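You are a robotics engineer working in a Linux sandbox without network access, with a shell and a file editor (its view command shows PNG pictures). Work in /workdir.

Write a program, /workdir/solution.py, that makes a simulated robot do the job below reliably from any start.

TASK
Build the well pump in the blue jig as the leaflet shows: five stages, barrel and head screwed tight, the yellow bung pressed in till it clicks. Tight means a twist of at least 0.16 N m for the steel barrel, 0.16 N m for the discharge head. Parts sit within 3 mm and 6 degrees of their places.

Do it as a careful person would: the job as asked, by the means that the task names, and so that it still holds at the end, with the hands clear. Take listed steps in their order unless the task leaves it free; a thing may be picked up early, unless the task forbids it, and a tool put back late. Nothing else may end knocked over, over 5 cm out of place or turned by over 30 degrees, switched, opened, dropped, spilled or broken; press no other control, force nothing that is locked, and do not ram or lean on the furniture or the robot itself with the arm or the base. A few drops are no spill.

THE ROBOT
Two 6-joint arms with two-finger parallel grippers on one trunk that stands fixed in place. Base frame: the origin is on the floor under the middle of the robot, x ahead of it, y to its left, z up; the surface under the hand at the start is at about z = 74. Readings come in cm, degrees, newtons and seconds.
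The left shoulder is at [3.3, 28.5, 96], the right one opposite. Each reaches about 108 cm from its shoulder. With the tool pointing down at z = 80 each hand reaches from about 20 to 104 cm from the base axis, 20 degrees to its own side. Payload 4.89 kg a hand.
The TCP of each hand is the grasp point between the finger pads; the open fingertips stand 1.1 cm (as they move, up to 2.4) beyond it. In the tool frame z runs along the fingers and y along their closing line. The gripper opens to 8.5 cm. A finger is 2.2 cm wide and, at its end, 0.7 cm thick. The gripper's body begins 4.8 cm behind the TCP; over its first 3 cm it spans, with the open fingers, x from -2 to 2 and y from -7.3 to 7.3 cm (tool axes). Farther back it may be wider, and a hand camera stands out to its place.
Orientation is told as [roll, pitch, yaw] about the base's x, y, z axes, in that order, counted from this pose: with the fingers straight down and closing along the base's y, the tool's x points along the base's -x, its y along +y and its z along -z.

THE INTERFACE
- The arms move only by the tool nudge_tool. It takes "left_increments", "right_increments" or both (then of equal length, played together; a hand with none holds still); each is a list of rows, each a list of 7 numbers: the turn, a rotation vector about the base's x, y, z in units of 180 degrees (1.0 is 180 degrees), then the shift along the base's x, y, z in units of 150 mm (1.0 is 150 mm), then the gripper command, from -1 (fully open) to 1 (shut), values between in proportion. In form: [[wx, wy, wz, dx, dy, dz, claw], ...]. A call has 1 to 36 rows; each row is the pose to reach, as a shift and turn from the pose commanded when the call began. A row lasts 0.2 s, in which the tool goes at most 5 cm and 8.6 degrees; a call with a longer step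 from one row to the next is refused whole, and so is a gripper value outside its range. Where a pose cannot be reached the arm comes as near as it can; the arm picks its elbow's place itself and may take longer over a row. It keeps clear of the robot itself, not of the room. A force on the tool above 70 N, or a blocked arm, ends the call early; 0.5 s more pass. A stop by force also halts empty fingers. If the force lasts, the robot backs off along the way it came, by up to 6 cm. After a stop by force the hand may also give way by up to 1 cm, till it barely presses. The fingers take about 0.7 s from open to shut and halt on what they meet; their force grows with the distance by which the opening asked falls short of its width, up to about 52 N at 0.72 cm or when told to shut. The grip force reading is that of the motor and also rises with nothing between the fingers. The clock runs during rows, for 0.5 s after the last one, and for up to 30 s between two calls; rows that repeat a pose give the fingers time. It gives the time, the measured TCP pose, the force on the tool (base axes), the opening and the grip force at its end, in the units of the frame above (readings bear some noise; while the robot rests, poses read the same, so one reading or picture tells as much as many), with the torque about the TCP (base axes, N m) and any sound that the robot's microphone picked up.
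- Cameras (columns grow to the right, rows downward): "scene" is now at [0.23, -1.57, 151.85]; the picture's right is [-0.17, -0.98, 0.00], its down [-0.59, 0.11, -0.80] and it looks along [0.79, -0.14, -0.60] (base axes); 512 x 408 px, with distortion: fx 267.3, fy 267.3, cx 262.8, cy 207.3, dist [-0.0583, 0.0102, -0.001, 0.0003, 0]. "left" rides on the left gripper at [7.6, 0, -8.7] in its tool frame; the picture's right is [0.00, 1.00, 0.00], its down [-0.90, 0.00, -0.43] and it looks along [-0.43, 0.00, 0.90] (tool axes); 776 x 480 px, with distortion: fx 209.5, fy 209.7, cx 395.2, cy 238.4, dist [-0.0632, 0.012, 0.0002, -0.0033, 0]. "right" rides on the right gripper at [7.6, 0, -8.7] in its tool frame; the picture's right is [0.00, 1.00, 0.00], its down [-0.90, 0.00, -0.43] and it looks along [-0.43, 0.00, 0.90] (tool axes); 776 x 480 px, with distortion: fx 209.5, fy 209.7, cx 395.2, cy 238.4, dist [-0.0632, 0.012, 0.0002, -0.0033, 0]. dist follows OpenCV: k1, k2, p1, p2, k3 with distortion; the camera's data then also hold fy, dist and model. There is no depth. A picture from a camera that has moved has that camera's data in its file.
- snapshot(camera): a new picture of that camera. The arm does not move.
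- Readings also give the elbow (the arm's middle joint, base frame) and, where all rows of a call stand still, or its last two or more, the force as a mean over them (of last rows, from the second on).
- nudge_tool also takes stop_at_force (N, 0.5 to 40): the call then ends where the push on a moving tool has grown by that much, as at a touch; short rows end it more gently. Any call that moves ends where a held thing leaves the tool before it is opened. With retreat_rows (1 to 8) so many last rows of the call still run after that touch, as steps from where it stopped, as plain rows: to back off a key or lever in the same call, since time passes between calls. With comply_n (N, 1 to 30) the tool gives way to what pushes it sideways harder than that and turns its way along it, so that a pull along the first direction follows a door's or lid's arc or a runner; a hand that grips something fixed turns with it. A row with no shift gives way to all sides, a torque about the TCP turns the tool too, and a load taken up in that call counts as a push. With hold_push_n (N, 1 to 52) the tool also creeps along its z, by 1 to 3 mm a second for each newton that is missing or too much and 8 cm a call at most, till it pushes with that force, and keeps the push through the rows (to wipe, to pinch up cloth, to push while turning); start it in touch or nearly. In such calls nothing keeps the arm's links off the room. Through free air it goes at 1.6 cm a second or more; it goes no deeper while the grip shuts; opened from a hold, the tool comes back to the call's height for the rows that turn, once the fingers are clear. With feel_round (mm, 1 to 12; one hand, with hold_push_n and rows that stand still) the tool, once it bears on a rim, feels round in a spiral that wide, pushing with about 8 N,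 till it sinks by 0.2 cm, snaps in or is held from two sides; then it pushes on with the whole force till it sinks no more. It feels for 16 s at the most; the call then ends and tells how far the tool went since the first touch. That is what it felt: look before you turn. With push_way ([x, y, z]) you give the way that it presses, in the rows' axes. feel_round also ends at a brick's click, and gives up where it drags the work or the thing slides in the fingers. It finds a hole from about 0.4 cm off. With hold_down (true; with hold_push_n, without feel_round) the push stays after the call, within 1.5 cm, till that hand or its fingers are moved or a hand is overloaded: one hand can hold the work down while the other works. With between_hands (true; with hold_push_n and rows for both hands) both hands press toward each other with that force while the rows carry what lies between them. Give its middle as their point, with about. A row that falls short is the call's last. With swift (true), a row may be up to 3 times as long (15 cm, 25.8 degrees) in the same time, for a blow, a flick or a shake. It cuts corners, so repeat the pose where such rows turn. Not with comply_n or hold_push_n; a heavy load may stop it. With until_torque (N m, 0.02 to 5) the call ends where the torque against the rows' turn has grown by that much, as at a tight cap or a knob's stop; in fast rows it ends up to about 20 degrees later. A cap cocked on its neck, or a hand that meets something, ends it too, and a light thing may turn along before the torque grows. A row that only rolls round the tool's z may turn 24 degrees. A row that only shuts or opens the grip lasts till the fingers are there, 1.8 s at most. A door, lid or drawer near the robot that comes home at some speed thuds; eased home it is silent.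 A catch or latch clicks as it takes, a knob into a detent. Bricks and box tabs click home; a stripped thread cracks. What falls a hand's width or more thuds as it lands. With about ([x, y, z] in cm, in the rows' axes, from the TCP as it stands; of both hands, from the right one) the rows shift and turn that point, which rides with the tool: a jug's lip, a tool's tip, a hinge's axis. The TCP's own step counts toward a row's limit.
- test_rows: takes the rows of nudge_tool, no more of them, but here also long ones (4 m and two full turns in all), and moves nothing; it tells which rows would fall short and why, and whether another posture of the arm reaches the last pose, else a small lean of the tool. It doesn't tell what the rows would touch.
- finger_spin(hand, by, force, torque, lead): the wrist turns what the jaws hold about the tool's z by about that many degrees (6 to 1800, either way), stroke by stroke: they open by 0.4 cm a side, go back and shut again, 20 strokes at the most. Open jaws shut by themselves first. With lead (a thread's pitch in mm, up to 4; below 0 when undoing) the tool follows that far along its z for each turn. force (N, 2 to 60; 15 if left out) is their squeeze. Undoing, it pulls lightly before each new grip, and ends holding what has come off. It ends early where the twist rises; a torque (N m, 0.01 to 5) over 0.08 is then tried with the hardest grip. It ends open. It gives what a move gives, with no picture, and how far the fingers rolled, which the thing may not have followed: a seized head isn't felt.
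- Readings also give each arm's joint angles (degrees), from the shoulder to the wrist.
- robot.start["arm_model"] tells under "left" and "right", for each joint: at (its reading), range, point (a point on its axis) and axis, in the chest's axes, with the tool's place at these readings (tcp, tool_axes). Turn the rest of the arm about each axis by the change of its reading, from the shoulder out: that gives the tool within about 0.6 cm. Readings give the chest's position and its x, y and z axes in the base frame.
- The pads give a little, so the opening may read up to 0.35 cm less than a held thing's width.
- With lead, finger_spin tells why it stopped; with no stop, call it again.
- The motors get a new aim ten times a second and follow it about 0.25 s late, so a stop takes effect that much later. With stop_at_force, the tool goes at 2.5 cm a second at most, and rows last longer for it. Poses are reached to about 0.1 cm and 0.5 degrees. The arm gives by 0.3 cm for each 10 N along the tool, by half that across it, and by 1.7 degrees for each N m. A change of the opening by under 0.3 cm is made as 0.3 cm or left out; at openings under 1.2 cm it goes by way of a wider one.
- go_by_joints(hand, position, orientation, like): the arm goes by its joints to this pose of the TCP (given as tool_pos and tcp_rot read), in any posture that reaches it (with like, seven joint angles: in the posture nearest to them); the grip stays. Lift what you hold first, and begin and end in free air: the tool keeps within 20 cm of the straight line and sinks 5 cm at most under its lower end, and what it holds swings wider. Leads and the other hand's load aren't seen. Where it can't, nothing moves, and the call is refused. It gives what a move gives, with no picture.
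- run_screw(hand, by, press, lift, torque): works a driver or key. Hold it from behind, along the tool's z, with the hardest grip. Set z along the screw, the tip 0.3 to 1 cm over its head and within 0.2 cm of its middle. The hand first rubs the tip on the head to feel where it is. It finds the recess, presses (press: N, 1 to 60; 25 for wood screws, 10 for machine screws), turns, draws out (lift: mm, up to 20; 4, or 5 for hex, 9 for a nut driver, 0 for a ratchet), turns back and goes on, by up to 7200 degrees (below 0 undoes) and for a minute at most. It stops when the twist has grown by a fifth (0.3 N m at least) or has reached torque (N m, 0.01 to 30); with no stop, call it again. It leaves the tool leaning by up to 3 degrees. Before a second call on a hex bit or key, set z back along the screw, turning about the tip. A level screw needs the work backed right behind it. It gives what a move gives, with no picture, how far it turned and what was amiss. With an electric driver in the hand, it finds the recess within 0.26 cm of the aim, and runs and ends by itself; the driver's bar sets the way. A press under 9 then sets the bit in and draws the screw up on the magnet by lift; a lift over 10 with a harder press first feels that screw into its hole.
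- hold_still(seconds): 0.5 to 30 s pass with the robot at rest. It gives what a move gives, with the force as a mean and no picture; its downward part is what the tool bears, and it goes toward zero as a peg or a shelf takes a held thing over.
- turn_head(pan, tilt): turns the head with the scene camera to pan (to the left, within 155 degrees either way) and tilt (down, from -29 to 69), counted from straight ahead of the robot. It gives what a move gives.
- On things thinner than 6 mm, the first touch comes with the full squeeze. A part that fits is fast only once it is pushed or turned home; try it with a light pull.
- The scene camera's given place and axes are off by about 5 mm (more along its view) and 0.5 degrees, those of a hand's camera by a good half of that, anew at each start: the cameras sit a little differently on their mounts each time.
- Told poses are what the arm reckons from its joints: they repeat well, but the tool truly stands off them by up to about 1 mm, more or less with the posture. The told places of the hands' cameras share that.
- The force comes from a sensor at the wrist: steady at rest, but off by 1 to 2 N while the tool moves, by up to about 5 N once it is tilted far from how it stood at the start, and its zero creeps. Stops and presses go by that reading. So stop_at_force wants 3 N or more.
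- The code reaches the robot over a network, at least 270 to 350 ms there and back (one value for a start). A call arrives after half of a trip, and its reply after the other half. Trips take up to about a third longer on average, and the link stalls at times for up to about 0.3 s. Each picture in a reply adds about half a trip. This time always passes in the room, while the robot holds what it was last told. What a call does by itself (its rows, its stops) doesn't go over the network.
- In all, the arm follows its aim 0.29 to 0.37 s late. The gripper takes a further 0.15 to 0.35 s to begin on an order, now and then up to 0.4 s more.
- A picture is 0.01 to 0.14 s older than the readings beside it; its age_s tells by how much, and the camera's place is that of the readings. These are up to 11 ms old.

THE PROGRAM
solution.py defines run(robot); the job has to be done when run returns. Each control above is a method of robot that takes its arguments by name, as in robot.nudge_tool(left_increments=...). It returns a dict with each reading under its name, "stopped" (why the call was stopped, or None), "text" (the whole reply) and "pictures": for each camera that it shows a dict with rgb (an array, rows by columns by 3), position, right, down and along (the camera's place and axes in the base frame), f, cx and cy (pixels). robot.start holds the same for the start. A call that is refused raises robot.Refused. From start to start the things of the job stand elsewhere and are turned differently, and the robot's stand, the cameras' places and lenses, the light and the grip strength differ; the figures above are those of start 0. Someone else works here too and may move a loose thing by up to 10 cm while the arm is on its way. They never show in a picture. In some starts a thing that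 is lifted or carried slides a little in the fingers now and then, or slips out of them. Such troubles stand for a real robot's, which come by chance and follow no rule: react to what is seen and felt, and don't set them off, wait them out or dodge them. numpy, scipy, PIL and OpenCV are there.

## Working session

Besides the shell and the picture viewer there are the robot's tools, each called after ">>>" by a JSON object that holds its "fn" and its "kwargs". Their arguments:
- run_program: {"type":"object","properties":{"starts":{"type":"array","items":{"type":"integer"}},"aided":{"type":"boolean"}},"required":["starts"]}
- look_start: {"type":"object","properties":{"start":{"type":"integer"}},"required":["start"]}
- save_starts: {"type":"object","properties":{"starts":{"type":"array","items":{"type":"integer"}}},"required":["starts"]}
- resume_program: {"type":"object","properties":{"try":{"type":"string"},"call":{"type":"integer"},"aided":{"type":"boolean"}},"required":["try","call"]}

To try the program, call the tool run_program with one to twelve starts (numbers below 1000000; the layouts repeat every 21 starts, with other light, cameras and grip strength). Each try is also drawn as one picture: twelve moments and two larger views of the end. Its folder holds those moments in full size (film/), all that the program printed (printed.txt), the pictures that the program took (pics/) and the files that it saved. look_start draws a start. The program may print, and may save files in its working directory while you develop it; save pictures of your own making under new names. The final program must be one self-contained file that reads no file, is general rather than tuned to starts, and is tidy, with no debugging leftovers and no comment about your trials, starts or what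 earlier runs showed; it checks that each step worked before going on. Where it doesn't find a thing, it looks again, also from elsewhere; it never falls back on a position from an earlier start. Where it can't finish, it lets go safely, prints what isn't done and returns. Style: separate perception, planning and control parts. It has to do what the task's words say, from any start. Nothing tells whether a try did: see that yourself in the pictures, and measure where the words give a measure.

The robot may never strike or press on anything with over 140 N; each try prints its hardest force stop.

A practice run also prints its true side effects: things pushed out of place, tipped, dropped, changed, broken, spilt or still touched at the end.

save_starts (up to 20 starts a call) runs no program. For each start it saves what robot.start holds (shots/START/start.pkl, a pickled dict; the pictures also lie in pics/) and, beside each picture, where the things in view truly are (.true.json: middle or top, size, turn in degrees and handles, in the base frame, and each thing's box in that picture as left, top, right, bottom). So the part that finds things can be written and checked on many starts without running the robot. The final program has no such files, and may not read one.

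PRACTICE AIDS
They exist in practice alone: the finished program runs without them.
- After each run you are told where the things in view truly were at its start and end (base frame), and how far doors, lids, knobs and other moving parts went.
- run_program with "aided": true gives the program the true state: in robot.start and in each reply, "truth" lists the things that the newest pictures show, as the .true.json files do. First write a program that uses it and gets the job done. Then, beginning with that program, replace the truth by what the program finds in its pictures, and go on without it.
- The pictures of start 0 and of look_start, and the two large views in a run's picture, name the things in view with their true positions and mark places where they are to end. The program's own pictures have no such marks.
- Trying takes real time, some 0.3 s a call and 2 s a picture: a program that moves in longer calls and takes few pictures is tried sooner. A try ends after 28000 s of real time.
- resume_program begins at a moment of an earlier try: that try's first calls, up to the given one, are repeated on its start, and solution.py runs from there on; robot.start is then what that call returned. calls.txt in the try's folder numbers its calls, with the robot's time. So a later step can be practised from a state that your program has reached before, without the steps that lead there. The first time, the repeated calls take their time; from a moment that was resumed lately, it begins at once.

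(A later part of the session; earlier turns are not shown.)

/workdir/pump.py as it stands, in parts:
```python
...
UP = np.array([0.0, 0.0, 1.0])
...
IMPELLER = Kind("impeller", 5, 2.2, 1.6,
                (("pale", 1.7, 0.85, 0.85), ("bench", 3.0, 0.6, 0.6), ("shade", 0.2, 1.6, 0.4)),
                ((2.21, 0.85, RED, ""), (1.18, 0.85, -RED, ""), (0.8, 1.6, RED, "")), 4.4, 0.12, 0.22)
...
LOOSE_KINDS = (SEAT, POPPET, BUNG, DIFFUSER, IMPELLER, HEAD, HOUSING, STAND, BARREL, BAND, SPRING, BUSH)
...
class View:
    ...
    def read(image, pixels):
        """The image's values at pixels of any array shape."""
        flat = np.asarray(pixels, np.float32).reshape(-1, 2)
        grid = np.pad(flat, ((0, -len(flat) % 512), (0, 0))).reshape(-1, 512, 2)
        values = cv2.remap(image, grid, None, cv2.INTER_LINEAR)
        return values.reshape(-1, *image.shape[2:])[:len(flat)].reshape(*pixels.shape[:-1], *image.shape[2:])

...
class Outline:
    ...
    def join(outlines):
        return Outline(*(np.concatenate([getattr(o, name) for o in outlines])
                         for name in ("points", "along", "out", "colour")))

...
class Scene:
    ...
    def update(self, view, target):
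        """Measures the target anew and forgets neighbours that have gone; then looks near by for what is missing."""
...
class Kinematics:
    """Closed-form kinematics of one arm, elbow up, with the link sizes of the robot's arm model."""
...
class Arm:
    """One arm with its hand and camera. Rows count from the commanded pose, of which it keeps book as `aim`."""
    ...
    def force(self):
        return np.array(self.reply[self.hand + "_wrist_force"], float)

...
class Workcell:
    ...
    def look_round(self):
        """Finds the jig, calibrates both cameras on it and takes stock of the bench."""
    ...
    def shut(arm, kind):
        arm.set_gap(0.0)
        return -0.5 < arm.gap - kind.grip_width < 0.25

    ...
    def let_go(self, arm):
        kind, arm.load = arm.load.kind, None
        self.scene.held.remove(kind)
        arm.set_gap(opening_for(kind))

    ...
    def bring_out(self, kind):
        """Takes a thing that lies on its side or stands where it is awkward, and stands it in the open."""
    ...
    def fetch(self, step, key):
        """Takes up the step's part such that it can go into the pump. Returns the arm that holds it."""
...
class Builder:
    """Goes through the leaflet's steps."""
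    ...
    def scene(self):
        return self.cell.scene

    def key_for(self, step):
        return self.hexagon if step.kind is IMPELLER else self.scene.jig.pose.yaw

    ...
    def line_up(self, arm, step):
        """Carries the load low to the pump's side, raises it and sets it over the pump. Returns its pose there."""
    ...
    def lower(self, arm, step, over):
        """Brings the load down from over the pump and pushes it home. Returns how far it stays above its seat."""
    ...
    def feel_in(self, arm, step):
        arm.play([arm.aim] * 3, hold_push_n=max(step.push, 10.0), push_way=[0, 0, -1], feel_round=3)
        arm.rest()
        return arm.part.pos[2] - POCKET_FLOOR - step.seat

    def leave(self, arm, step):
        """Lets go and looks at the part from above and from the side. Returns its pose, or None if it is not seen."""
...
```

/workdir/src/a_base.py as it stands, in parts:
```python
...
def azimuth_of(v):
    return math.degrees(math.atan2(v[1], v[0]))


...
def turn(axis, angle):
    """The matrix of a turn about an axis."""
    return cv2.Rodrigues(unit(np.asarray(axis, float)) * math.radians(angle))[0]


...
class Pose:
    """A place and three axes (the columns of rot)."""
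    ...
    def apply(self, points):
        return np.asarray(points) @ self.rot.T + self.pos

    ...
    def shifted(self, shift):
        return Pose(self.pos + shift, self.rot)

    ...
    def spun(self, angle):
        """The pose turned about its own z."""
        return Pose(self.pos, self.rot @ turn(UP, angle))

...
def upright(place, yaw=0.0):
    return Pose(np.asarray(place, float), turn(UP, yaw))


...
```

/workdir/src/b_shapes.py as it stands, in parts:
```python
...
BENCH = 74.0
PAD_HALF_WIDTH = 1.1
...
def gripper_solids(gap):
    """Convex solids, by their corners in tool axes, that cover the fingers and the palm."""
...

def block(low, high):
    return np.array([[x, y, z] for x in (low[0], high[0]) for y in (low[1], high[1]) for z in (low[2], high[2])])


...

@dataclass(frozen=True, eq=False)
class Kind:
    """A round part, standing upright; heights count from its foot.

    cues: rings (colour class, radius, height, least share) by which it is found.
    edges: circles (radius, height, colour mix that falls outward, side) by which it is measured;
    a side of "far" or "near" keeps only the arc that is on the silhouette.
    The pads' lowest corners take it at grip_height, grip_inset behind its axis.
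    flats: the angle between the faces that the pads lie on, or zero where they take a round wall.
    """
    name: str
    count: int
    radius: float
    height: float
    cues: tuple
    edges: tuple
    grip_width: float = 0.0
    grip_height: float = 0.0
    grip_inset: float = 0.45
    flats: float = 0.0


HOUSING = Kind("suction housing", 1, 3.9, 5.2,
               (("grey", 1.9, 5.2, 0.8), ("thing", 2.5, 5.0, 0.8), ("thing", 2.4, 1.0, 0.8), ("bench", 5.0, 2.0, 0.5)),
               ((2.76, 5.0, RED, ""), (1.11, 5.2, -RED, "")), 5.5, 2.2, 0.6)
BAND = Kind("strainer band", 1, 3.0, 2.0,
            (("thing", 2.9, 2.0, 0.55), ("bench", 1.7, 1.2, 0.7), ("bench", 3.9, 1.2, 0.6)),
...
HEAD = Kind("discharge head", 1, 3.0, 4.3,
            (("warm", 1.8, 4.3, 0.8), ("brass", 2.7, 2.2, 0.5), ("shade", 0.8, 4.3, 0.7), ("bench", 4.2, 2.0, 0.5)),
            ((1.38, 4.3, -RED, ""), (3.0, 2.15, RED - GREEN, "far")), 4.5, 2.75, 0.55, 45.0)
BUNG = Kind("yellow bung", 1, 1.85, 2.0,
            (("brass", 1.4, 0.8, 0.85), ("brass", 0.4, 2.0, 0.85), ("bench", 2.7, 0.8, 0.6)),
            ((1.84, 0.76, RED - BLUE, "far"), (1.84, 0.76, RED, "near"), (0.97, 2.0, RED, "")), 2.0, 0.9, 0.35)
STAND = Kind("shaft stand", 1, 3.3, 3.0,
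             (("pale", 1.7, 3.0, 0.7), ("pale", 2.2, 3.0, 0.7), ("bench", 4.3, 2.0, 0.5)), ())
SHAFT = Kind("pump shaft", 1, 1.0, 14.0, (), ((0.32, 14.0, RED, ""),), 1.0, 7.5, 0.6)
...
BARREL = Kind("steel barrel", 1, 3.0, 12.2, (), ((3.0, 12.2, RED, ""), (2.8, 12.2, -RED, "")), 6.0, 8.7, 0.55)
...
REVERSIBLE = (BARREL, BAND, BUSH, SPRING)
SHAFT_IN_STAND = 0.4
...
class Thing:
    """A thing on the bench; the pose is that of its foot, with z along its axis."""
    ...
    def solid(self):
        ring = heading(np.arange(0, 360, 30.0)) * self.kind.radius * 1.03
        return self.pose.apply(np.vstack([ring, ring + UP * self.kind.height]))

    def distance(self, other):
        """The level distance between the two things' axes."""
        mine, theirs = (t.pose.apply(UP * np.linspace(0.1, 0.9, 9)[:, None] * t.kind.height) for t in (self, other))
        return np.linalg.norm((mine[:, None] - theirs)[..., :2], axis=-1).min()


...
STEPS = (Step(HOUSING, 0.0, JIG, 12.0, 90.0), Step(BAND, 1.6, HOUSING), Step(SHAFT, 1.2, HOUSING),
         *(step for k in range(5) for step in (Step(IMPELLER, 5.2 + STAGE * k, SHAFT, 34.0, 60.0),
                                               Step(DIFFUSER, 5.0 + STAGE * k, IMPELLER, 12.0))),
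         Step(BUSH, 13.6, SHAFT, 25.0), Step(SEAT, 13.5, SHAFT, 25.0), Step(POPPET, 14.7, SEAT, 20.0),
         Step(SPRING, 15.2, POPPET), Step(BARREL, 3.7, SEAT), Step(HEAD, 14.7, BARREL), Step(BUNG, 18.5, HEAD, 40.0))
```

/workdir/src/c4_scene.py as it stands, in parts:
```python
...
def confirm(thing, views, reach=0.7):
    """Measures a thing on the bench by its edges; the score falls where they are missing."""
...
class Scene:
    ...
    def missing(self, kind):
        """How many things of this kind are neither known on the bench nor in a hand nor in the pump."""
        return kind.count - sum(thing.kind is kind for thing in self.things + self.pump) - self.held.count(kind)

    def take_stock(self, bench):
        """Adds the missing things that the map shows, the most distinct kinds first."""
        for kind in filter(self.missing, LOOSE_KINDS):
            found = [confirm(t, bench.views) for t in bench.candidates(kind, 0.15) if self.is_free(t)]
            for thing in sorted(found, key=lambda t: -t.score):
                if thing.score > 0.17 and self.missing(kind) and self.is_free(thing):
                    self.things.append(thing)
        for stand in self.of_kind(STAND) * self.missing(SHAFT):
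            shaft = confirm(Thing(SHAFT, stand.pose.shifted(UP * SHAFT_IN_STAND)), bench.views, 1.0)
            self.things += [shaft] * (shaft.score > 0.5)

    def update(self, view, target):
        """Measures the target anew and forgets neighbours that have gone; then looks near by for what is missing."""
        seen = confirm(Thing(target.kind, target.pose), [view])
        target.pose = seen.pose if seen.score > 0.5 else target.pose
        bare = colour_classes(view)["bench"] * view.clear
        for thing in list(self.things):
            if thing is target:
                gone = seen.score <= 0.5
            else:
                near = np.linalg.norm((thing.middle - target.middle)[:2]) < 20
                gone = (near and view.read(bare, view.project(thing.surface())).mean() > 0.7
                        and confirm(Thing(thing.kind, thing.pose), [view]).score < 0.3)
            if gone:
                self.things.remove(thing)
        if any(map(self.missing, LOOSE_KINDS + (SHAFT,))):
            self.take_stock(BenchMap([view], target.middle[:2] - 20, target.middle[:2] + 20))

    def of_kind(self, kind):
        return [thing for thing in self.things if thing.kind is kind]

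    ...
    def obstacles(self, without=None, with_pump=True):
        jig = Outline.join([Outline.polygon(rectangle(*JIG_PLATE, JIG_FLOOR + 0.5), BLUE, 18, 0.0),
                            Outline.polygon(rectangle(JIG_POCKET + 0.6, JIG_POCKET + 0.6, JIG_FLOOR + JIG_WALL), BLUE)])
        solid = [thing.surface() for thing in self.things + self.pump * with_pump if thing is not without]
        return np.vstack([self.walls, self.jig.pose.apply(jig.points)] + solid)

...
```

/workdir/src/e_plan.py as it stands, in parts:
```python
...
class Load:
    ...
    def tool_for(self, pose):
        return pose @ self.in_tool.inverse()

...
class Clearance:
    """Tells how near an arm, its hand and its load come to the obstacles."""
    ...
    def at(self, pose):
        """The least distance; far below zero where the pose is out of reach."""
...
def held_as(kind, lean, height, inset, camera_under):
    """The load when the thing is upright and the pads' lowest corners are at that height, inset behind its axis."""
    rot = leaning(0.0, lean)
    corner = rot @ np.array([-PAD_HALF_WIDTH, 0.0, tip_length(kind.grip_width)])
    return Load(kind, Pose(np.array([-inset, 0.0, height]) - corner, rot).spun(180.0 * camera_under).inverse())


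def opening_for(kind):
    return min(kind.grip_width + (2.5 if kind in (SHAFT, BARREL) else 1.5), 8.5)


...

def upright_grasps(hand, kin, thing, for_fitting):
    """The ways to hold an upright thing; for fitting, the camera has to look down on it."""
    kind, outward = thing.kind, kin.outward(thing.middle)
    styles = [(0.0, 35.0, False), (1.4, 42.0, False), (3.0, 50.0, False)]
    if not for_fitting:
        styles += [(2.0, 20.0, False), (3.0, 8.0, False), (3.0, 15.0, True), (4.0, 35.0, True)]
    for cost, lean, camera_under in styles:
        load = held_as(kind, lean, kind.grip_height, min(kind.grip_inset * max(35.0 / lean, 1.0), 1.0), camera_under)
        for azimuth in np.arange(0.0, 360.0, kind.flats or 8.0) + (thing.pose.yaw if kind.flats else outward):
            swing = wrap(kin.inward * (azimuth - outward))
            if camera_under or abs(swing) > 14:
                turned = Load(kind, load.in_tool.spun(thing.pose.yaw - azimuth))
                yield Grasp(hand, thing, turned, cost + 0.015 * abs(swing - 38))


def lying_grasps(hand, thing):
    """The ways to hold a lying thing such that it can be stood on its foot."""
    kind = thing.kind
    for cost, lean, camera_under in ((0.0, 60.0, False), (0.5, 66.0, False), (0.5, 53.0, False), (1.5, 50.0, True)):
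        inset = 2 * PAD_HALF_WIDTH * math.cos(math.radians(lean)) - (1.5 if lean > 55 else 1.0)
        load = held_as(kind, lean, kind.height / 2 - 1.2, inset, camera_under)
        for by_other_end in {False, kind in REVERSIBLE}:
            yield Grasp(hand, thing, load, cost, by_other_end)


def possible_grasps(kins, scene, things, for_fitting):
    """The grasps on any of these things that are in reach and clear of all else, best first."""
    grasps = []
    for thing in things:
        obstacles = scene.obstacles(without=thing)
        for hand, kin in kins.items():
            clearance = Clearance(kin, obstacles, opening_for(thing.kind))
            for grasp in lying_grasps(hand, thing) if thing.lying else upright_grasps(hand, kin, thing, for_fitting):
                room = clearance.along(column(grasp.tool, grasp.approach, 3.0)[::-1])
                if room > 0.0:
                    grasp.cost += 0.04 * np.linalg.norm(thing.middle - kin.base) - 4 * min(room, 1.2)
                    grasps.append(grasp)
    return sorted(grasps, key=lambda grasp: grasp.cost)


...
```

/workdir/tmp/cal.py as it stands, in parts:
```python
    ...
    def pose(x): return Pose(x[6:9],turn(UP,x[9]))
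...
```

```bash
cd /workdir && python3 - <<'P'
s=open('src/c4_scene.py').read()
s=s.replace('''                    self.things.append(thing)
        for stand in self.of_kind(STAND) * self.missing(SHAFT):
            shaft = confirm(Thing(SHAFT, stand.pose.shifted(UP * SHAFT_IN_STAND)), bench.views, 1.0)
            self.things += [shaft] * (shaft.score > 0.5)
''','''                    self.things.append(thing)
                    if kind is STAND and self.missing(SHAFT):
                        self.things.append(Thing(SHAFT, thing.pose.shifted(UP * SHAFT_IN_STAND)))
''')
s=s.replace('''        seen = confirm(Thing(target.kind, target.pose), [view])
''','''        seen = confirm(Thing(target.kind, target.pose), [view], 1.0)
''')
s=s.replace('''            if thing is target:
                gone''','''            if thing is target or (target.kind is SHAFT and thing.distance(target) < 2.0):
                gone''')
s=s.replace("LOOSE_KINDS + (SHAFT,))):","LOOSE_KINDS)):")
open('src/c4_scene.py','w').write(s)

s=open('src/e_plan.py').read()
i=s.index('@dataclass\nclass Grasp'); j=s.index('def upright_grasps')
s=s[:i]+'''@dataclass
class Grasp:
    """A way to take a thing; frame is the load's frame in the thing's axes, where the two differ."""
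    hand: str
    thing: Thing
    load: Load
    cost: float
    frame: Pose = Pose(np.zeros(3))

    @property
    def tool(self):
        return self.load.tool_for(self.thing.pose @ self.frame)

    @property
    def lowest(self):
        """How low the fingertips come, open or shut."""
        kind = self.thing.kind
        return min(self.tool.apply(pad)[:, 2].min() for gap in (kind.grip_width, opening_for(kind)) for pad in pads(gap))

    @property
    def approach(self):
        """From how far above the fingers come down on the thing."""
        return self.thing.solid()[:, 2].max() + 1.0 - self.lowest


'''+s[j:]
i=s.index('def lying_grasps'); j=s.index('def possible_grasps')
s=s[:i]+'''def lying_grasps(hand, thing):
    """The ways to hold a lying thing such that it can be stood on its foot."""
    kind = thing.kind
    ends = [Pose(np.zeros(3))] + [Pose(UP * kind.height, turn([1, 0, 0], 180))] * (kind in REVERSIBLE)
    for cost, lean, camera_under in ((0.0, 60.0, False), (0.5, 66.0, False), (0.5, 53.0, False), (1.5, 50.0, True)):
        for end, roll in itertools.product(ends, (0.0, 12.0, -12.0, 22.0, -22.0)):
            inset = 2 * PAD_HALF_WIDTH * math.cos(math.radians(lean)) - (1.5 if lean > 55 and abs(roll) < 15 else 1.0)
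            load = held_as(kind, lean, kind.height / 2 - 1.2, inset, camera_under)
            grasp = Grasp(hand, thing, load, cost + 0.08 * abs(roll), end.spun(roll))
            if grasp.lowest > BENCH + 0.1:
                yield grasp


'''+s[j:]
open('src/e_plan.py','w').write(s)
s=open('src/b_shapes.py').read()
s=s.replace('''def block(low''','''def pads(gap):
    return gripper_solids(gap)[1::2]


def block(low''')
open('src/b_shapes.py','w').write(s)
P
./build.sh; cat > tmp/t19.py <<'E'
import sys,time; sys.path.insert(0,'/workdir/tmp')
from views import *
for s in range(10):
    sc=pickle.load(open('data/scene%d.pkl'%s,'rb'))
    st=pickle.load(open('shots/%d/start.pkl'%s,'rb')); kins={h:Kinematics(st,h) for h in ('left','right')}
    sc.things=[t for t in sc.things if t.kind in (BARREL,HEAD,BUNG,STAND)]; sc.pump=[Thing(STEPS[k].kind,upright(sc.jig.pose.pos+UP*(1+STEPS[k].seat))) for k in range(17)]
    th=sc.of_kind(BARREL)
    gs=possible_grasps(kins,sc,th,False)
    print(s,[(t.middle,azimuth_of(t.pose.axis)) for t in th],len(gs),[(g.hand[0],round(g.cost,1),round(180-g.tool.tilt)) for g in gs[:4]])
    if not gs and th:
        for g in lying_grasps('right',th[0]):
            C=Clearance(kins['right'],sc.obstacles(without=th[0]),8.5); print(round(C.at(g.tool),1),round(C.at(g.tool.shifted(UP*g.approach)),1),end=' | ')
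E
python3 tmp/t19.py
```

```text
0 [(array([ 93.054, -27.17 ,  77.   ]), 104.5028363997056)] 22 [('r', np.float64(-1.2), 30), ('r', np.float64(-1.2), 30), ('r', np.float64(-0.7), 24), ('r', np.float64(-0.7), 24)]
1 [(array([ 87.222, -28.796,  77.   ]), 71.14313534822058)] 31 [('r', np.float64(-1.4), 30), ('r', np.float64(-1.4), 30), ('r', np.float64(-0.9), 24), ('r', np.float64(-0.9), 24)]
2 [(array([98.52 , -5.588, 77.   ]), 49.9085175514289)] 15 [('r', np.float64(-0.8), 30), ('r', np.float64(-0.3), 24), ('r', np.float64(0.4), 32), ('r', np.float64(0.7), 32)]
3 [] 0 []
4 [(array([ 72.107, -28.474,  77.   ]), 27.126260910501937)] 46 [('r', np.float64(-2.0), 30), ('r', np.float64(-2.0), 30), ('r', np.float64(-1.5), 24), ('r', np.float64(-1.5), 24)]
5 [(array([ 78.784, -44.129,  77.   ]), 10.406856503989584)] 33 [('r', np.float64(-1.8), 30), ('r', np.float64(-1.8), 30), ('r', np.float64(-1.3), 24), ('r', np.float64(-1.3), 24)]
6 [(array([ 73.69 , -57.971,  77.   ]), 134.31352566315203)] 35 [('r', np.float64(-1.9), 30), ('r', np.float64(-1.9), 30), ('r', np.float64(-1.4), 24), ('r', np.float64(-1.4), 24)]
7 [(array([ 97.319, -34.573,  77.   ]), 131.17024999567357)] 18 [('r', np.float64(-1.1), 30), ('r', np.float64(-0.6), 24), ('r', np.float64(-0.6), 37), ('r', np.float64(-0.1), 32)]
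8 [(array([ 78.217, -17.866,  77.   ]), 169.74298708710853)] 44 [('r', np.float64(-1.7), 30), ('r', np.float64(-1.7), 30), ('r', np.float64(-1.2), 24), ('r', np.float64(-1.2), 24)]
9 [(array([100.035, -34.572,  77.   ]), 98.20597821692955)] 14 [('r', np.float64(0.0), 32), ('r', np.float64(0.0), 32), ('r', np.float64(0.5), 27), ('r', np.float64(0.5), 27)]
```

```bash
cd /workdir && cat > dev.py <<'E'
"""development hooks: logs, saved views, resumable state"""
import sys,pickle,time,inspect,os,traceback
sys.path.insert(0,'/workdir')
import pump,kinds_pickle
from pump import *
np.set_printoptions(precision=2,suppress=True,linewidth=200)
LOG=open('log.txt','w')
def log(*a): print(*a,file=LOG,flush=True)
class Counted:
    def __init__(s,robot,n=0): s.r=robot; s.n=n; s.start=robot.start; s.Refused=robot.Refused; s.truth=None; s.last=None
    def __getattr__(s,k):
        f=getattr(s.r,k)
        def g(**kw):
            s.n+=1; r=f(**kw); s.last=r
            if r.get('truth'): s.truth=r['truth']
            known=('time','left_','right_','chest','head pan')
            extra=[l for l in r['text'].split('\n') if l.strip() and not l.startswith(known) and 'changed by as much' not in l and k!='snapshot' and len(l)<400]
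            if extra: log('   #',s.n,' | '.join(extra)[:420])
            return r
        return g
R=None
def where():
    return '/'.join(f.function for f in inspect.stack(0)[2:6][::-1] if f.function not in ('run','follow','<module>','<listcomp>','_run_code','_run_module_as_main'))
def hook(robot,n=0):
    global R; R=Counted(robot,n)
    play,look=Arm.play,Arm.look
    def play2(a,poses,**o):
        r='EXC'; w=where()
        try: r=play(a,poses,**o); return r
        finally:
            m=a.measured; part=(m@a.load.in_tool).pos if a.load else m.pos
            log('%d t%.0f %s %s n%d'%(R.n,a.reply['time'],a.hand[0],w,len(poses)),'part' if a.load else 'tcp',part,'az %.0f'%azimuth_of(m.axis),'off',m.pos-poses[-1].pos,'F',a.force.round(1),'T',a.torque,'gap',a.gap,a.reply[a.hand+'_grasp_force'],('STOP '+r[11:18]) if r else '')
    def look2(a):
        v=look(a); d=dict(vars(v)); d['rgb']=cv2.imencode('.png',v.rgb.astype(np.uint8))[1]; d.pop('clear'); d.update(tag=where(),hand=a.hand,load=a.load,truth=R.truth,n=R.n,step=getattr(R,'__dict__').get('step'))
        pickle.dump(d,open('v%04d.pkl'%R.n,'wb')); log(R.n,'LOOK',a.hand[0],d['tag'],'F',a.force.round(1),'T',a.torque,'gap',a.gap); return v
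    Arm.play,Arm.look=play2,look2
    return R
def save(obj,name):
    arms=obj.cell.arms.values(); keep=[a.reply for a in arms]
    for a in arms: a.robot=None; a.reply={k:v for k,v in a.reply.items() if k!='pictures'}
    pickle.dump((R.n,obj),open('state_%s.pkl'%name,'wb')); log('STATE',name,R.n)
    for a,k in zip(arms,keep): a.robot=R; a.reply=k
def truth(word,near=None):
    ts=[t for t in R.truth or [] if word in t['name']]
    if near is not None: ts=sorted(ts,key=lambda t:np.linalg.norm(np.array(t['centre'])-near))[:1]
    return [(t['centre'],t['yaw'],t['tilt'],t['foot_top_z'][0]) for t in ts]
def load(robot,run,name):
    n,obj=pickle.load(open('/workdir/runs/%s/state_%s.pkl'%(run,name),'rb')); hook(robot,n)
    for a in obj.cell.arms.values(): a.robot=R
    return obj
E
cat > solution.py <<'E'
import sys; sys.path.insert(0,'/workdir')
from dev import *
import dev
def one(b,i):
    step=STEPS[i]; c=b.cell
    arm=c.fetch(step,b.key_for(step)); over=b.line_up(arm,step); left=b.lower(arm,step,over); msg='%d %s %s left %.2f'%(i,step.kind.name[-4:],arm.hand[0],left)
    if left>.2:
        save(b,'blocked%d'%i); left=b.feel_in(arm,step); msg+=' felt %.2f'%left
    if step.kind in (SHAFT,IMPELLER): b.hexagon=arm.part.yaw
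    if left>1.5: raise SystemExit(msg)
    part=arm.part; p=b.leave(arm,step)
    log('RESULT',msg,'part',part.pos,'%.0f'%part.yaw,'seen',p and (p.pos,round(p.tilt,1)),truth(step.kind.name,part.pos))
    if left>.1 or 'felt' in msg: print(msg)
def run(robot):
    R=hook(robot); b=Builder(R); c=b.cell; c.look_round(); save(b,'round'); print([k.name for k in LOOSE_KINDS if b.scene.missing(k)])
    for i in range(17):
        R.step=i
        for attempt in range(3):
            try: one(b,i); break
            except Dropped as e:
                print(i,e); save(b,'drop%d'%i); arm=[a for a in c.arms.values() if a.load][0]; c.let_go(arm); arm.look(); print(truth(STEPS[i].kind.name))
        save(b,'s%d'%i)
    R.step=17; c.bring_out(BARREL); save(b,'upended'); a=c.arms['right']; a.look(); print(truth('barrel'),b.scene.of_kind(BARREL)[0].pose.pos)
E
```

```text
(no output)
```

>>> {"fn": "run_program", "kwargs": {"starts": [0,2,3,9], "aided": true}}

```text
start 0: the program ran to its end; ended at 1225 s after 735 calls; force stops 0; side effects: none; picture: runs/014_start0/film.png
truly, at the start (base frame, cm): suction housing middle [81.4, 21.5, 76.6], turned -124.0 degrees; strainer band middle [81.3, -25.9, 75.0], turned 156.0 degrees; pump shaft middle [94.5, 20.0, 81.4], turned -90.0 degrees; stage impeller middle [103.3, 24.0, 74.8], turned 178.0 degrees; stage diffuser middle [71.8, -13.0, 75.0], turned 26.0 degrees; stage impeller middle [87.4, 44.8, 74.8], turned -8.0 degrees; stage diffuser middle [66.6, -34.1, 75.0], turned -56.0 degrees; stage impeller middle [82.4, 33.4, 74.8], turned -172.0 degrees; stage diffuser middle [68.3, -46.3, 75.0], turned -163.0 degrees; stage impeller middle [91.2, -15.6, 74.8], turned 88.0 degrees; stage diffuser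 middle [68.8, -22.2, 75.0], turned -116.0 degrees; stage impeller middle [104.3, 34.7, 74.8], turned -39.0 degrees; stage diffuser middle [79.0, -36.2, 75.0], turned -157.0 degrees; bronze bush middle [74.6, 11.4, 74.7], turned 11.0 degrees; valve seat middle [74.5, 2.5, 75.0], turned -2.0 degrees; valve poppet middle [72.8, 32.6, 74.9], turned -143.0 degrees
truly, at the end (base frame, cm): suction housing middle [86.0, -5.0, 77.6], turned -90.0 degrees; strainer band middle [86.0, -4.9, 77.6], turned 169.0 degrees; stage diffuser middle [86.1, -5.0, 86.0], turned 27.0 degrees; stage diffuser middle [86.0, -5.0, 81.0], turned -38.0 degrees; stage diffuser middle [86.1, -5.0, 82.7], turned -129.0 degrees; stage diffuser middle [86.1, -5.0, 84.3], turned -108.0 degrees; stage diffuser middle [86.2, -5.0, 87.7], turned -137.0 degrees; valve seat middle [86.2, -5.0, 89.5], turned -2.0 degrees; valve poppet middle [86.1, -4.9, 90.6], turned -165.0 degrees; valve spring middle [86.1, -4.9, 91.0], turned -57.0 degrees; steel barrel middle [94.1, -33.9, 80.1], turned -134.0 degrees; discharge head middle [81.3, -15.4, 76.2], turned 90.0 degrees; transit bung middle [89.1, -51.3, 75.0], turned -36.0 degrees; barrels carton middle [121.0, -50.0, 81.0], turned -92.0 degrees; well pump leaflet middle [112.5, -3.9, 87.3], turned -95.0 degrees
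[]
4 user r left 0.21 felt 0.01
8 user r left 0.19
10 user r left 0.15
[([94.1, -33.9, 80.1], -134.0, 0, 74.0)] [ 94.03 -34.01  74.  ]

start 2: the program ran to its end; ended at 1273 s after 742 calls; force stops 0; side effects: none; picture: runs/014_start2/film.png
truly, at the start (base frame, cm): suction housing middle [88.6, 15.7, 76.6], turned -175.0 degrees; strainer band middle [75.3, 3.6, 75.0], turned -91.0 degrees; pump shaft middle [94.5, 25.0, 81.4], turned -90.0 degrees; stage impeller middle [77.0, 12.4, 74.8], turned -60.0 degrees; stage diffuser middle [86.7, -26.0, 75.0], turned -155.0 degrees; stage impeller middle [72.5, -3.9, 74.8], turned -180.0 degrees; stage diffuser middle [72.4, -39.7, 75.0], turned -24.0 degrees; stage impeller middle [94.8, 40.2, 74.8], turned 85.0 degrees; stage diffuser middle [77.7, -21.3, 75.0], turned -92.0 degrees; stage impeller middle [72.5, 31.5, 74.8], turned 88.0 degrees; stage diffuser middle [89.8, -34.7, 75.0], turned 97.0 degrees; stage impeller middle [83.9, 48.1, 74.8], turned -74.0 degrees; stage diffuser middle [99.6, -25.6, 75.0], turned -85.0 degrees; bronze bush middle [97.9, 45.7, 74.7], turned -150.0 degrees; valve seat middle [83.9, 30.6, 75.0], turned -94.0 degrees; valve poppet middle [67.9, 21.4, 74.9], turned 80.0 degrees
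truly, at the end (base frame, cm): suction housing middle [86.0, -0.1, 77.6], turned 180.0 degrees; strainer band middle [86.1, -0.1, 77.6], turned -105.0 degrees; stage diffuser middle [86.2, -0.1, 86.0], turned -139.0 degrees; stage diffuser middle [86.1, -0.1, 81.0], turned 1.0 degrees; stage diffuser middle [86.1, -0.1, 82.7], turned -80.0 degrees; stage diffuser middle [86.1, -0.1, 84.3], turned 119.0 degrees; stage diffuser middle [86.2, -0.1, 87.7], turned -67.0 degrees; valve seat middle [86.2, 0.0, 89.5], turned -113.0 degrees; valve poppet middle [86.2, 0.0, 90.6], turned 71.0 degrees; valve spring middle [86.2, 0.1, 91.0], turned -48.0 degrees; steel barrel middle [79.9, 17.9, 80.1], turned -116.0 degrees; discharge head middle [87.5, -16.8, 76.2], turned 91.0 degrees; transit bung middle [66.4, -24.7, 75.0], turned -19.0 degrees; well pump leaflet middle [117.7, 3.8, 87.3], turned -86.0 degrees
[]
[([79.9, 17.9, 80.1], -116.0, 0, 74.0)] [80.03 18.   74.  ]

start 3: the program ran to its end; ended at 1309 s after 764 calls; force stops 0; side effects: none; picture: runs/014_start3/film.png
truly, at the start (base frame, cm): suction housing middle [78.8, 18.3, 76.6], turned 82.0 degrees; strainer band middle [97.6, -11.5, 75.0], turned 82.0 degrees; pump shaft middle [94.5, 25.0, 81.4], turned -90.0 degrees; stage impeller middle [65.2, -10.2, 74.8], turned -12.0 degrees; stage diffuser middle [84.0, -27.4, 75.0], turned 18.0 degrees; stage impeller middle [68.6, 37.1, 74.8], turned -124.0 degrees; stage diffuser middle [66.6, -37.3, 75.0], turned -45.0 degrees; stage impeller middle [75.8, 28.5, 74.8], turned 4.0 degrees; stage diffuser middle [67.3, 3.5, 75.0], turned 173.0 degrees; stage impeller middle [89.8, 19.8, 74.8], turned -88.0 degrees; stage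 diffuser middle [87.6, -37.0, 75.0], turned -122.0 degrees; stage impeller middle [78.1, 9.1, 74.8], turned 77.0 degrees; stage diffuser middle [68.0, -24.3, 75.0], turned 0.0 degrees; bronze bush middle [73.7, 2.8, 74.7], turned -105.0 degrees; valve seat middle [96.3, 12.4, 75.0], turned -10.0 degrees; valve poppet middle [88.6, 12.6, 74.9], turned 53.0 degrees
truly, at the end (base frame, cm): suction housing middle [86.0, 0.0, 77.6], turned 90.0 degrees; strainer band middle [86.0, 0.0, 77.6], turned 91.0 degrees; stage diffuser middle [86.1, 0.0, 87.7], turned 33.0 degrees; stage diffuser middle [86.0, -0.1, 81.0], turned -20.0 degrees; stage diffuser middle [86.1, -0.1, 84.3], turned 171.0 degrees; stage diffuser middle [86.1, -0.1, 86.0], turned -88.0 degrees; stage diffuser middle [86.1, -0.1, 82.7], turned 13.0 degrees; valve seat middle [86.1, 0.0, 89.5], turned -44.0 degrees; valve poppet middle [86.1, 0.1, 90.6], turned 44.0 degrees; valve spring middle [86.1, 0.1, 91.0], turned 49.0 degrees; steel barrel middle [93.9, -28.1, 80.1], turned -143.0 degrees; discharge head middle [79.9, -13.9, 76.2], turned -132.0 degrees; transit bung middle [79.1, -47.3, 75.0], turned 53.0 degrees; barrels carton middle [121.0, -45.0, 81.0], turned -92.0 degrees; well pump leaflet middle [116.9, 3.2, 87.3], turned -92.0 degrees
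[]
11 ller l left 0.17
12 user r left 0.21 felt -0.08
[] [ 93.94 -28.04  74.  ]

start 9: the program ran to its end; ended at 1270 s after 755 calls; force stops 0; side effects: none; picture: runs/014_start9/film.png
truly, at the start (base frame, cm): suction housing middle [96.1, 13.2, 76.6], turned 19.0 degrees; strainer band middle [70.7, 9.7, 75.0], turned 85.0 degrees; pump shaft middle [94.5, 25.0, 81.4], turned -90.0 degrees; stage impeller middle [99.0, -0.1, 74.8], turned -115.0 degrees; stage diffuser middle [68.8, -24.8, 75.0], turned 6.0 degrees; stage impeller middle [78.3, 47.4, 74.8], turned -63.0 degrees; stage diffuser middle [77.1, -24.2, 75.0], turned -102.0 degrees; stage impeller middle [83.5, 12.7, 74.8], turned -63.0 degrees; stage diffuser middle [74.7, -8.9, 75.0], turned -43.0 degrees; stage impeller middle [70.2, 17.1, 74.8], turned -106.0 degrees; stage diffuser middle [88.1, -53.0, 75.0], turned 149.0 degrees; stage impeller middle [86.4, 39.4, 74.8], turned -65.0 degrees; stage diffuser middle [83.9, -36.2, 75.0], turned 152.0 degrees; bronze bush middle [74.9, 28.0, 74.7], turned -134.0 degrees; valve seat middle [97.5, -16.7, 75.0], turned -63.0 degrees; valve poppet middle [84.4, 30.9, 74.9], turned -5.0 degrees
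truly, at the end (base frame, cm): 
[]
[] [ 94.09 -40.01  74.  ]
```

```bash
cd /workdir; grep -h RESULT runs/014_start0/log.txt runs/014_start3/log.txt | sed 's/array//g; s/RESULT //' | cut -c1-190; grep -h "#" runs/014_start0/log.txt | sed 's/^ *# [0-9]* //' | cut -c1-200 | sed 's/[-0-9.]\+/N/g' | sort | uniq -c | sort -rn | head
```

```text
0 sing l left -0.02 part [85.95 -5.04 74.98] 0 seen (([85.93, -5.04, 75.02]), 0.5) [([86.0, -5.0, 77.6], -90.0, 0, 75.0)]
1 band r left -0.01 part [85.98 -5.04 76.59] 13 seen (([85.96, -5.05, 76.8 ]), 1.5) [([86.1, -5.0, 77.6], 168.0, 0, 76.6)]
2 haft l left -0.02 part [86.01 -5.02 76.18] -71 seen (([86.  , -4.96, 76.24]), 0.2) [([86.0, -5.0, 83.2], -129.0, 0, 76.2)]
3 ller l left -0.09 part [86.03 -5.07 80.11] -11 seen (([86.03, -5.05, 80.2 ]), 0.4) [([86.1, -5.0, 81.0], 169.0, 0, 80.2)]
4 user r left 0.21 felt 0.01 part [85.96 -4.98 80.01] 18 seen (([85.93, -4.97, 79.81]), 1.7) [([86.0, -4.9, 81.0], -38.0, 0, 80.0)]
5 ller l left -0.00 part [86.03 -5.06 81.9 ] -11 seen (([86.02, -5.03, 81.96]), 0.0) [([86.0, -5.0, 81.1], 169.0, 0, 80.3)]
6 user r left -0.05 part [85.99 -5.07 81.65] 29 seen (([86.03, -5.04, 81.49]), 1.8) [([86.0, -5.0, 81.0], -38.0, 0, 80.0)]
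7 ller l left -0.05 part [86.08 -5.06 83.55] -11 seen (([86.05, -5.03, 83.65]), 0.4) [([86.1, -5.0, 82.8], -11.0, 0, 82.0)]
8 user r left 0.19 part [86.11 -5.01 83.59] 7 seen (([86.02, -5.06, 83.16]), 2.4) [([86.0, -5.0, 84.4], -108.0, 0, 83.4)]
9 ller l left -0.08 part [86.1  -5.06 85.22] -11 seen (([86.08, -5.03, 85.34]), 0.2) [([86.1, -5.0, 84.5], -70.0, 0, 83.7)]
10 user r left 0.15 part [86.08 -5.07 85.25] 1 seen (([86.11, -5.12, 84.88]), 1.8) [([86.1, -5.1, 86.1], 28.0, 0, 85.1)]
11 ller r left -0.07 part [86.13 -5.06 86.93] -11 seen (([86.11, -5.08, 86.96]), 0.5) [([86.1, -5.0, 86.2], 170.0, 0, 85.4)]
12 user r left -0.02 part [86.1  -5.08 86.78] 20 seen (([86.11, -5.07, 86.58]), 2.0) [([86.1, -5.0, 86.1], 27.0, 0, 85.1)]
13 bush l left 0.03 part [86.2  -5.09 88.63] -6 seen (([86.19, -5.06, 88.68]), 0.6) [([86.2, -5.0, 89.3], -3.0, 0, 88.6)]
14 seat l left -0.02 part [86.22 -5.1  88.48] -1 seen (([86.22, -5.05, 88.49]), 0.5) [([86.2, -5.0, 89.5], -2.0, 0, 88.5)]
15 ppet l left -0.04 part [86.2  -5.08 89.66] -22 seen (([86.22, -5.05, 89.78]), 0.9) [([86.3, -5.0, 90.6], -165.0, 0, 89.7)]
16 ring l left -0.06 part [86.18 -5.   90.14] 20 seen (([86.14, -4.76, 89.74]), 8.3) [([86.1, -4.9, 91.0], -57.0, 0, 90.2)]
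0 sing l left -0.02 part [85.99 -0.14 74.98] 0 seen (([85.99, -0.12, 74.94]), 0.4) [([86.0, 0.0, 77.6], 91.0, 0, 75.0)]
1 band r left -0.01 part [86.07 -0.02 76.59] 10 seen (([85.93,  0.01, 76.91]), 3.6) [([86.1, 0.0, 77.6], 91.0, 0, 76.6)]
2 haft l left 0.02 part [85.95 -0.12 76.22] -68 seen (([85.93, -0.08, 76.13]), 0.3) [([85.9, 0.0, 83.2], -127.0, 0, 76.2)]
3 ller l left -0.11 part [86.04 -0.17 80.09] -8 seen (([86.04, -0.14, 80.23]), 0.6) [([86.1, -0.1, 81.1], -127.0, 0, 80.2)]
4 user r left -0.01 part [86.09 -0.03 79.99] 23 seen (([86.07, -0.03, 79.93]), 1.2) [([86.1, 0.0, 81.0], -22.0, 0, 80.0)]
5 ller r left -0.04 part [86.11 -0.02 81.86] -8 seen (([86.1 , -0.01, 81.87]), 1.3) [([86.1, 0.0, 81.1], -127.0, 0, 80.3)]
6 user r left 0.00 part [86.1  -0.07 81.7 ] 13 seen (([86.11, -0.03, 81.6 ]), 1.5) [([86.1, 0.0, 81.0], -22.0, 0, 80.0)]
7 ller l left -0.10 part [86.12 -0.14 83.5 ] -8 seen (([86.07, -0.09, 83.58]), 0.4) [([86.1, 0.0, 82.8], -10.0, 0, 82.0)]
8 user l left -0.03 part [86.06 -0.16 83.37] -3 seen (([86.07, -0.15, 83.28]), 0.2) [([86.1, -0.1, 82.7], 12.0, 0, 81.7)]
9 ller l left -0.01 part [86.18 -0.11 85.29] -9 seen (([86.09, -0.1 , 85.29]), 0.3) [([86.1, 0.0, 84.5], -7.0, 0, 83.7)]
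10 user r left 0.08 part [86.16  0.05 85.18] 24 seen (([86.12,  0.03, 85.09]), 2.4) [([86.0, -0.1, 84.4], 169.0, 0, 83.4)]
11 ller l left 0.17 part [86.2  -0.09 87.17] -129 seen (([86.17, -0.11, 87.15]), 1.8) [([86.2, 0.0, 88.0], 172.0, 2, 87.1)]
12 user r left 0.21 felt -0.08 part [86.1  -0.21 86.72] 15 seen (([86.09, -0.23, 86.7 ]), 1.4) [([86.1, -0.2, 86.1], -87.0, 0, 85.1)]
13 bush l left 0.03 part [86.15 -0.23 88.63] 2 seen (([86.1 , -0.2 , 88.62]), 0.9) [([86.1, -0.1, 89.3], -98.0, 0, 88.6)]
14 seat l left -0.00 part [86.13 -0.1  88.5 ] -33 seen (([86.12, -0.09, 88.42]), 0.3) [([86.1, 0.0, 89.5], -44.0, 0, 88.5)]
15 ppet l left -0.01 part [86.11 -0.05 89.69] -8 seen (([86.12, -0.07, 89.67]), 0.6) [([86.1, 0.1, 90.6], 44.0, 0, 89.7)]
16 ring l left -0.03 part [86.1   0.01 90.17] -21 seen (([86.02, -0.01, 89.39]), 2.5) []
    206 left joints allow a turn about the tool's z of: [N, N]
    171 right joints allow a turn about the tool's z of: [N, N]
      1 right joints allow a turn about the tool's z of: [N, N] | the right tool went since the first touch: [N, N, N] | stopped in row N (right hand): it sank and bears again, or is held f
```

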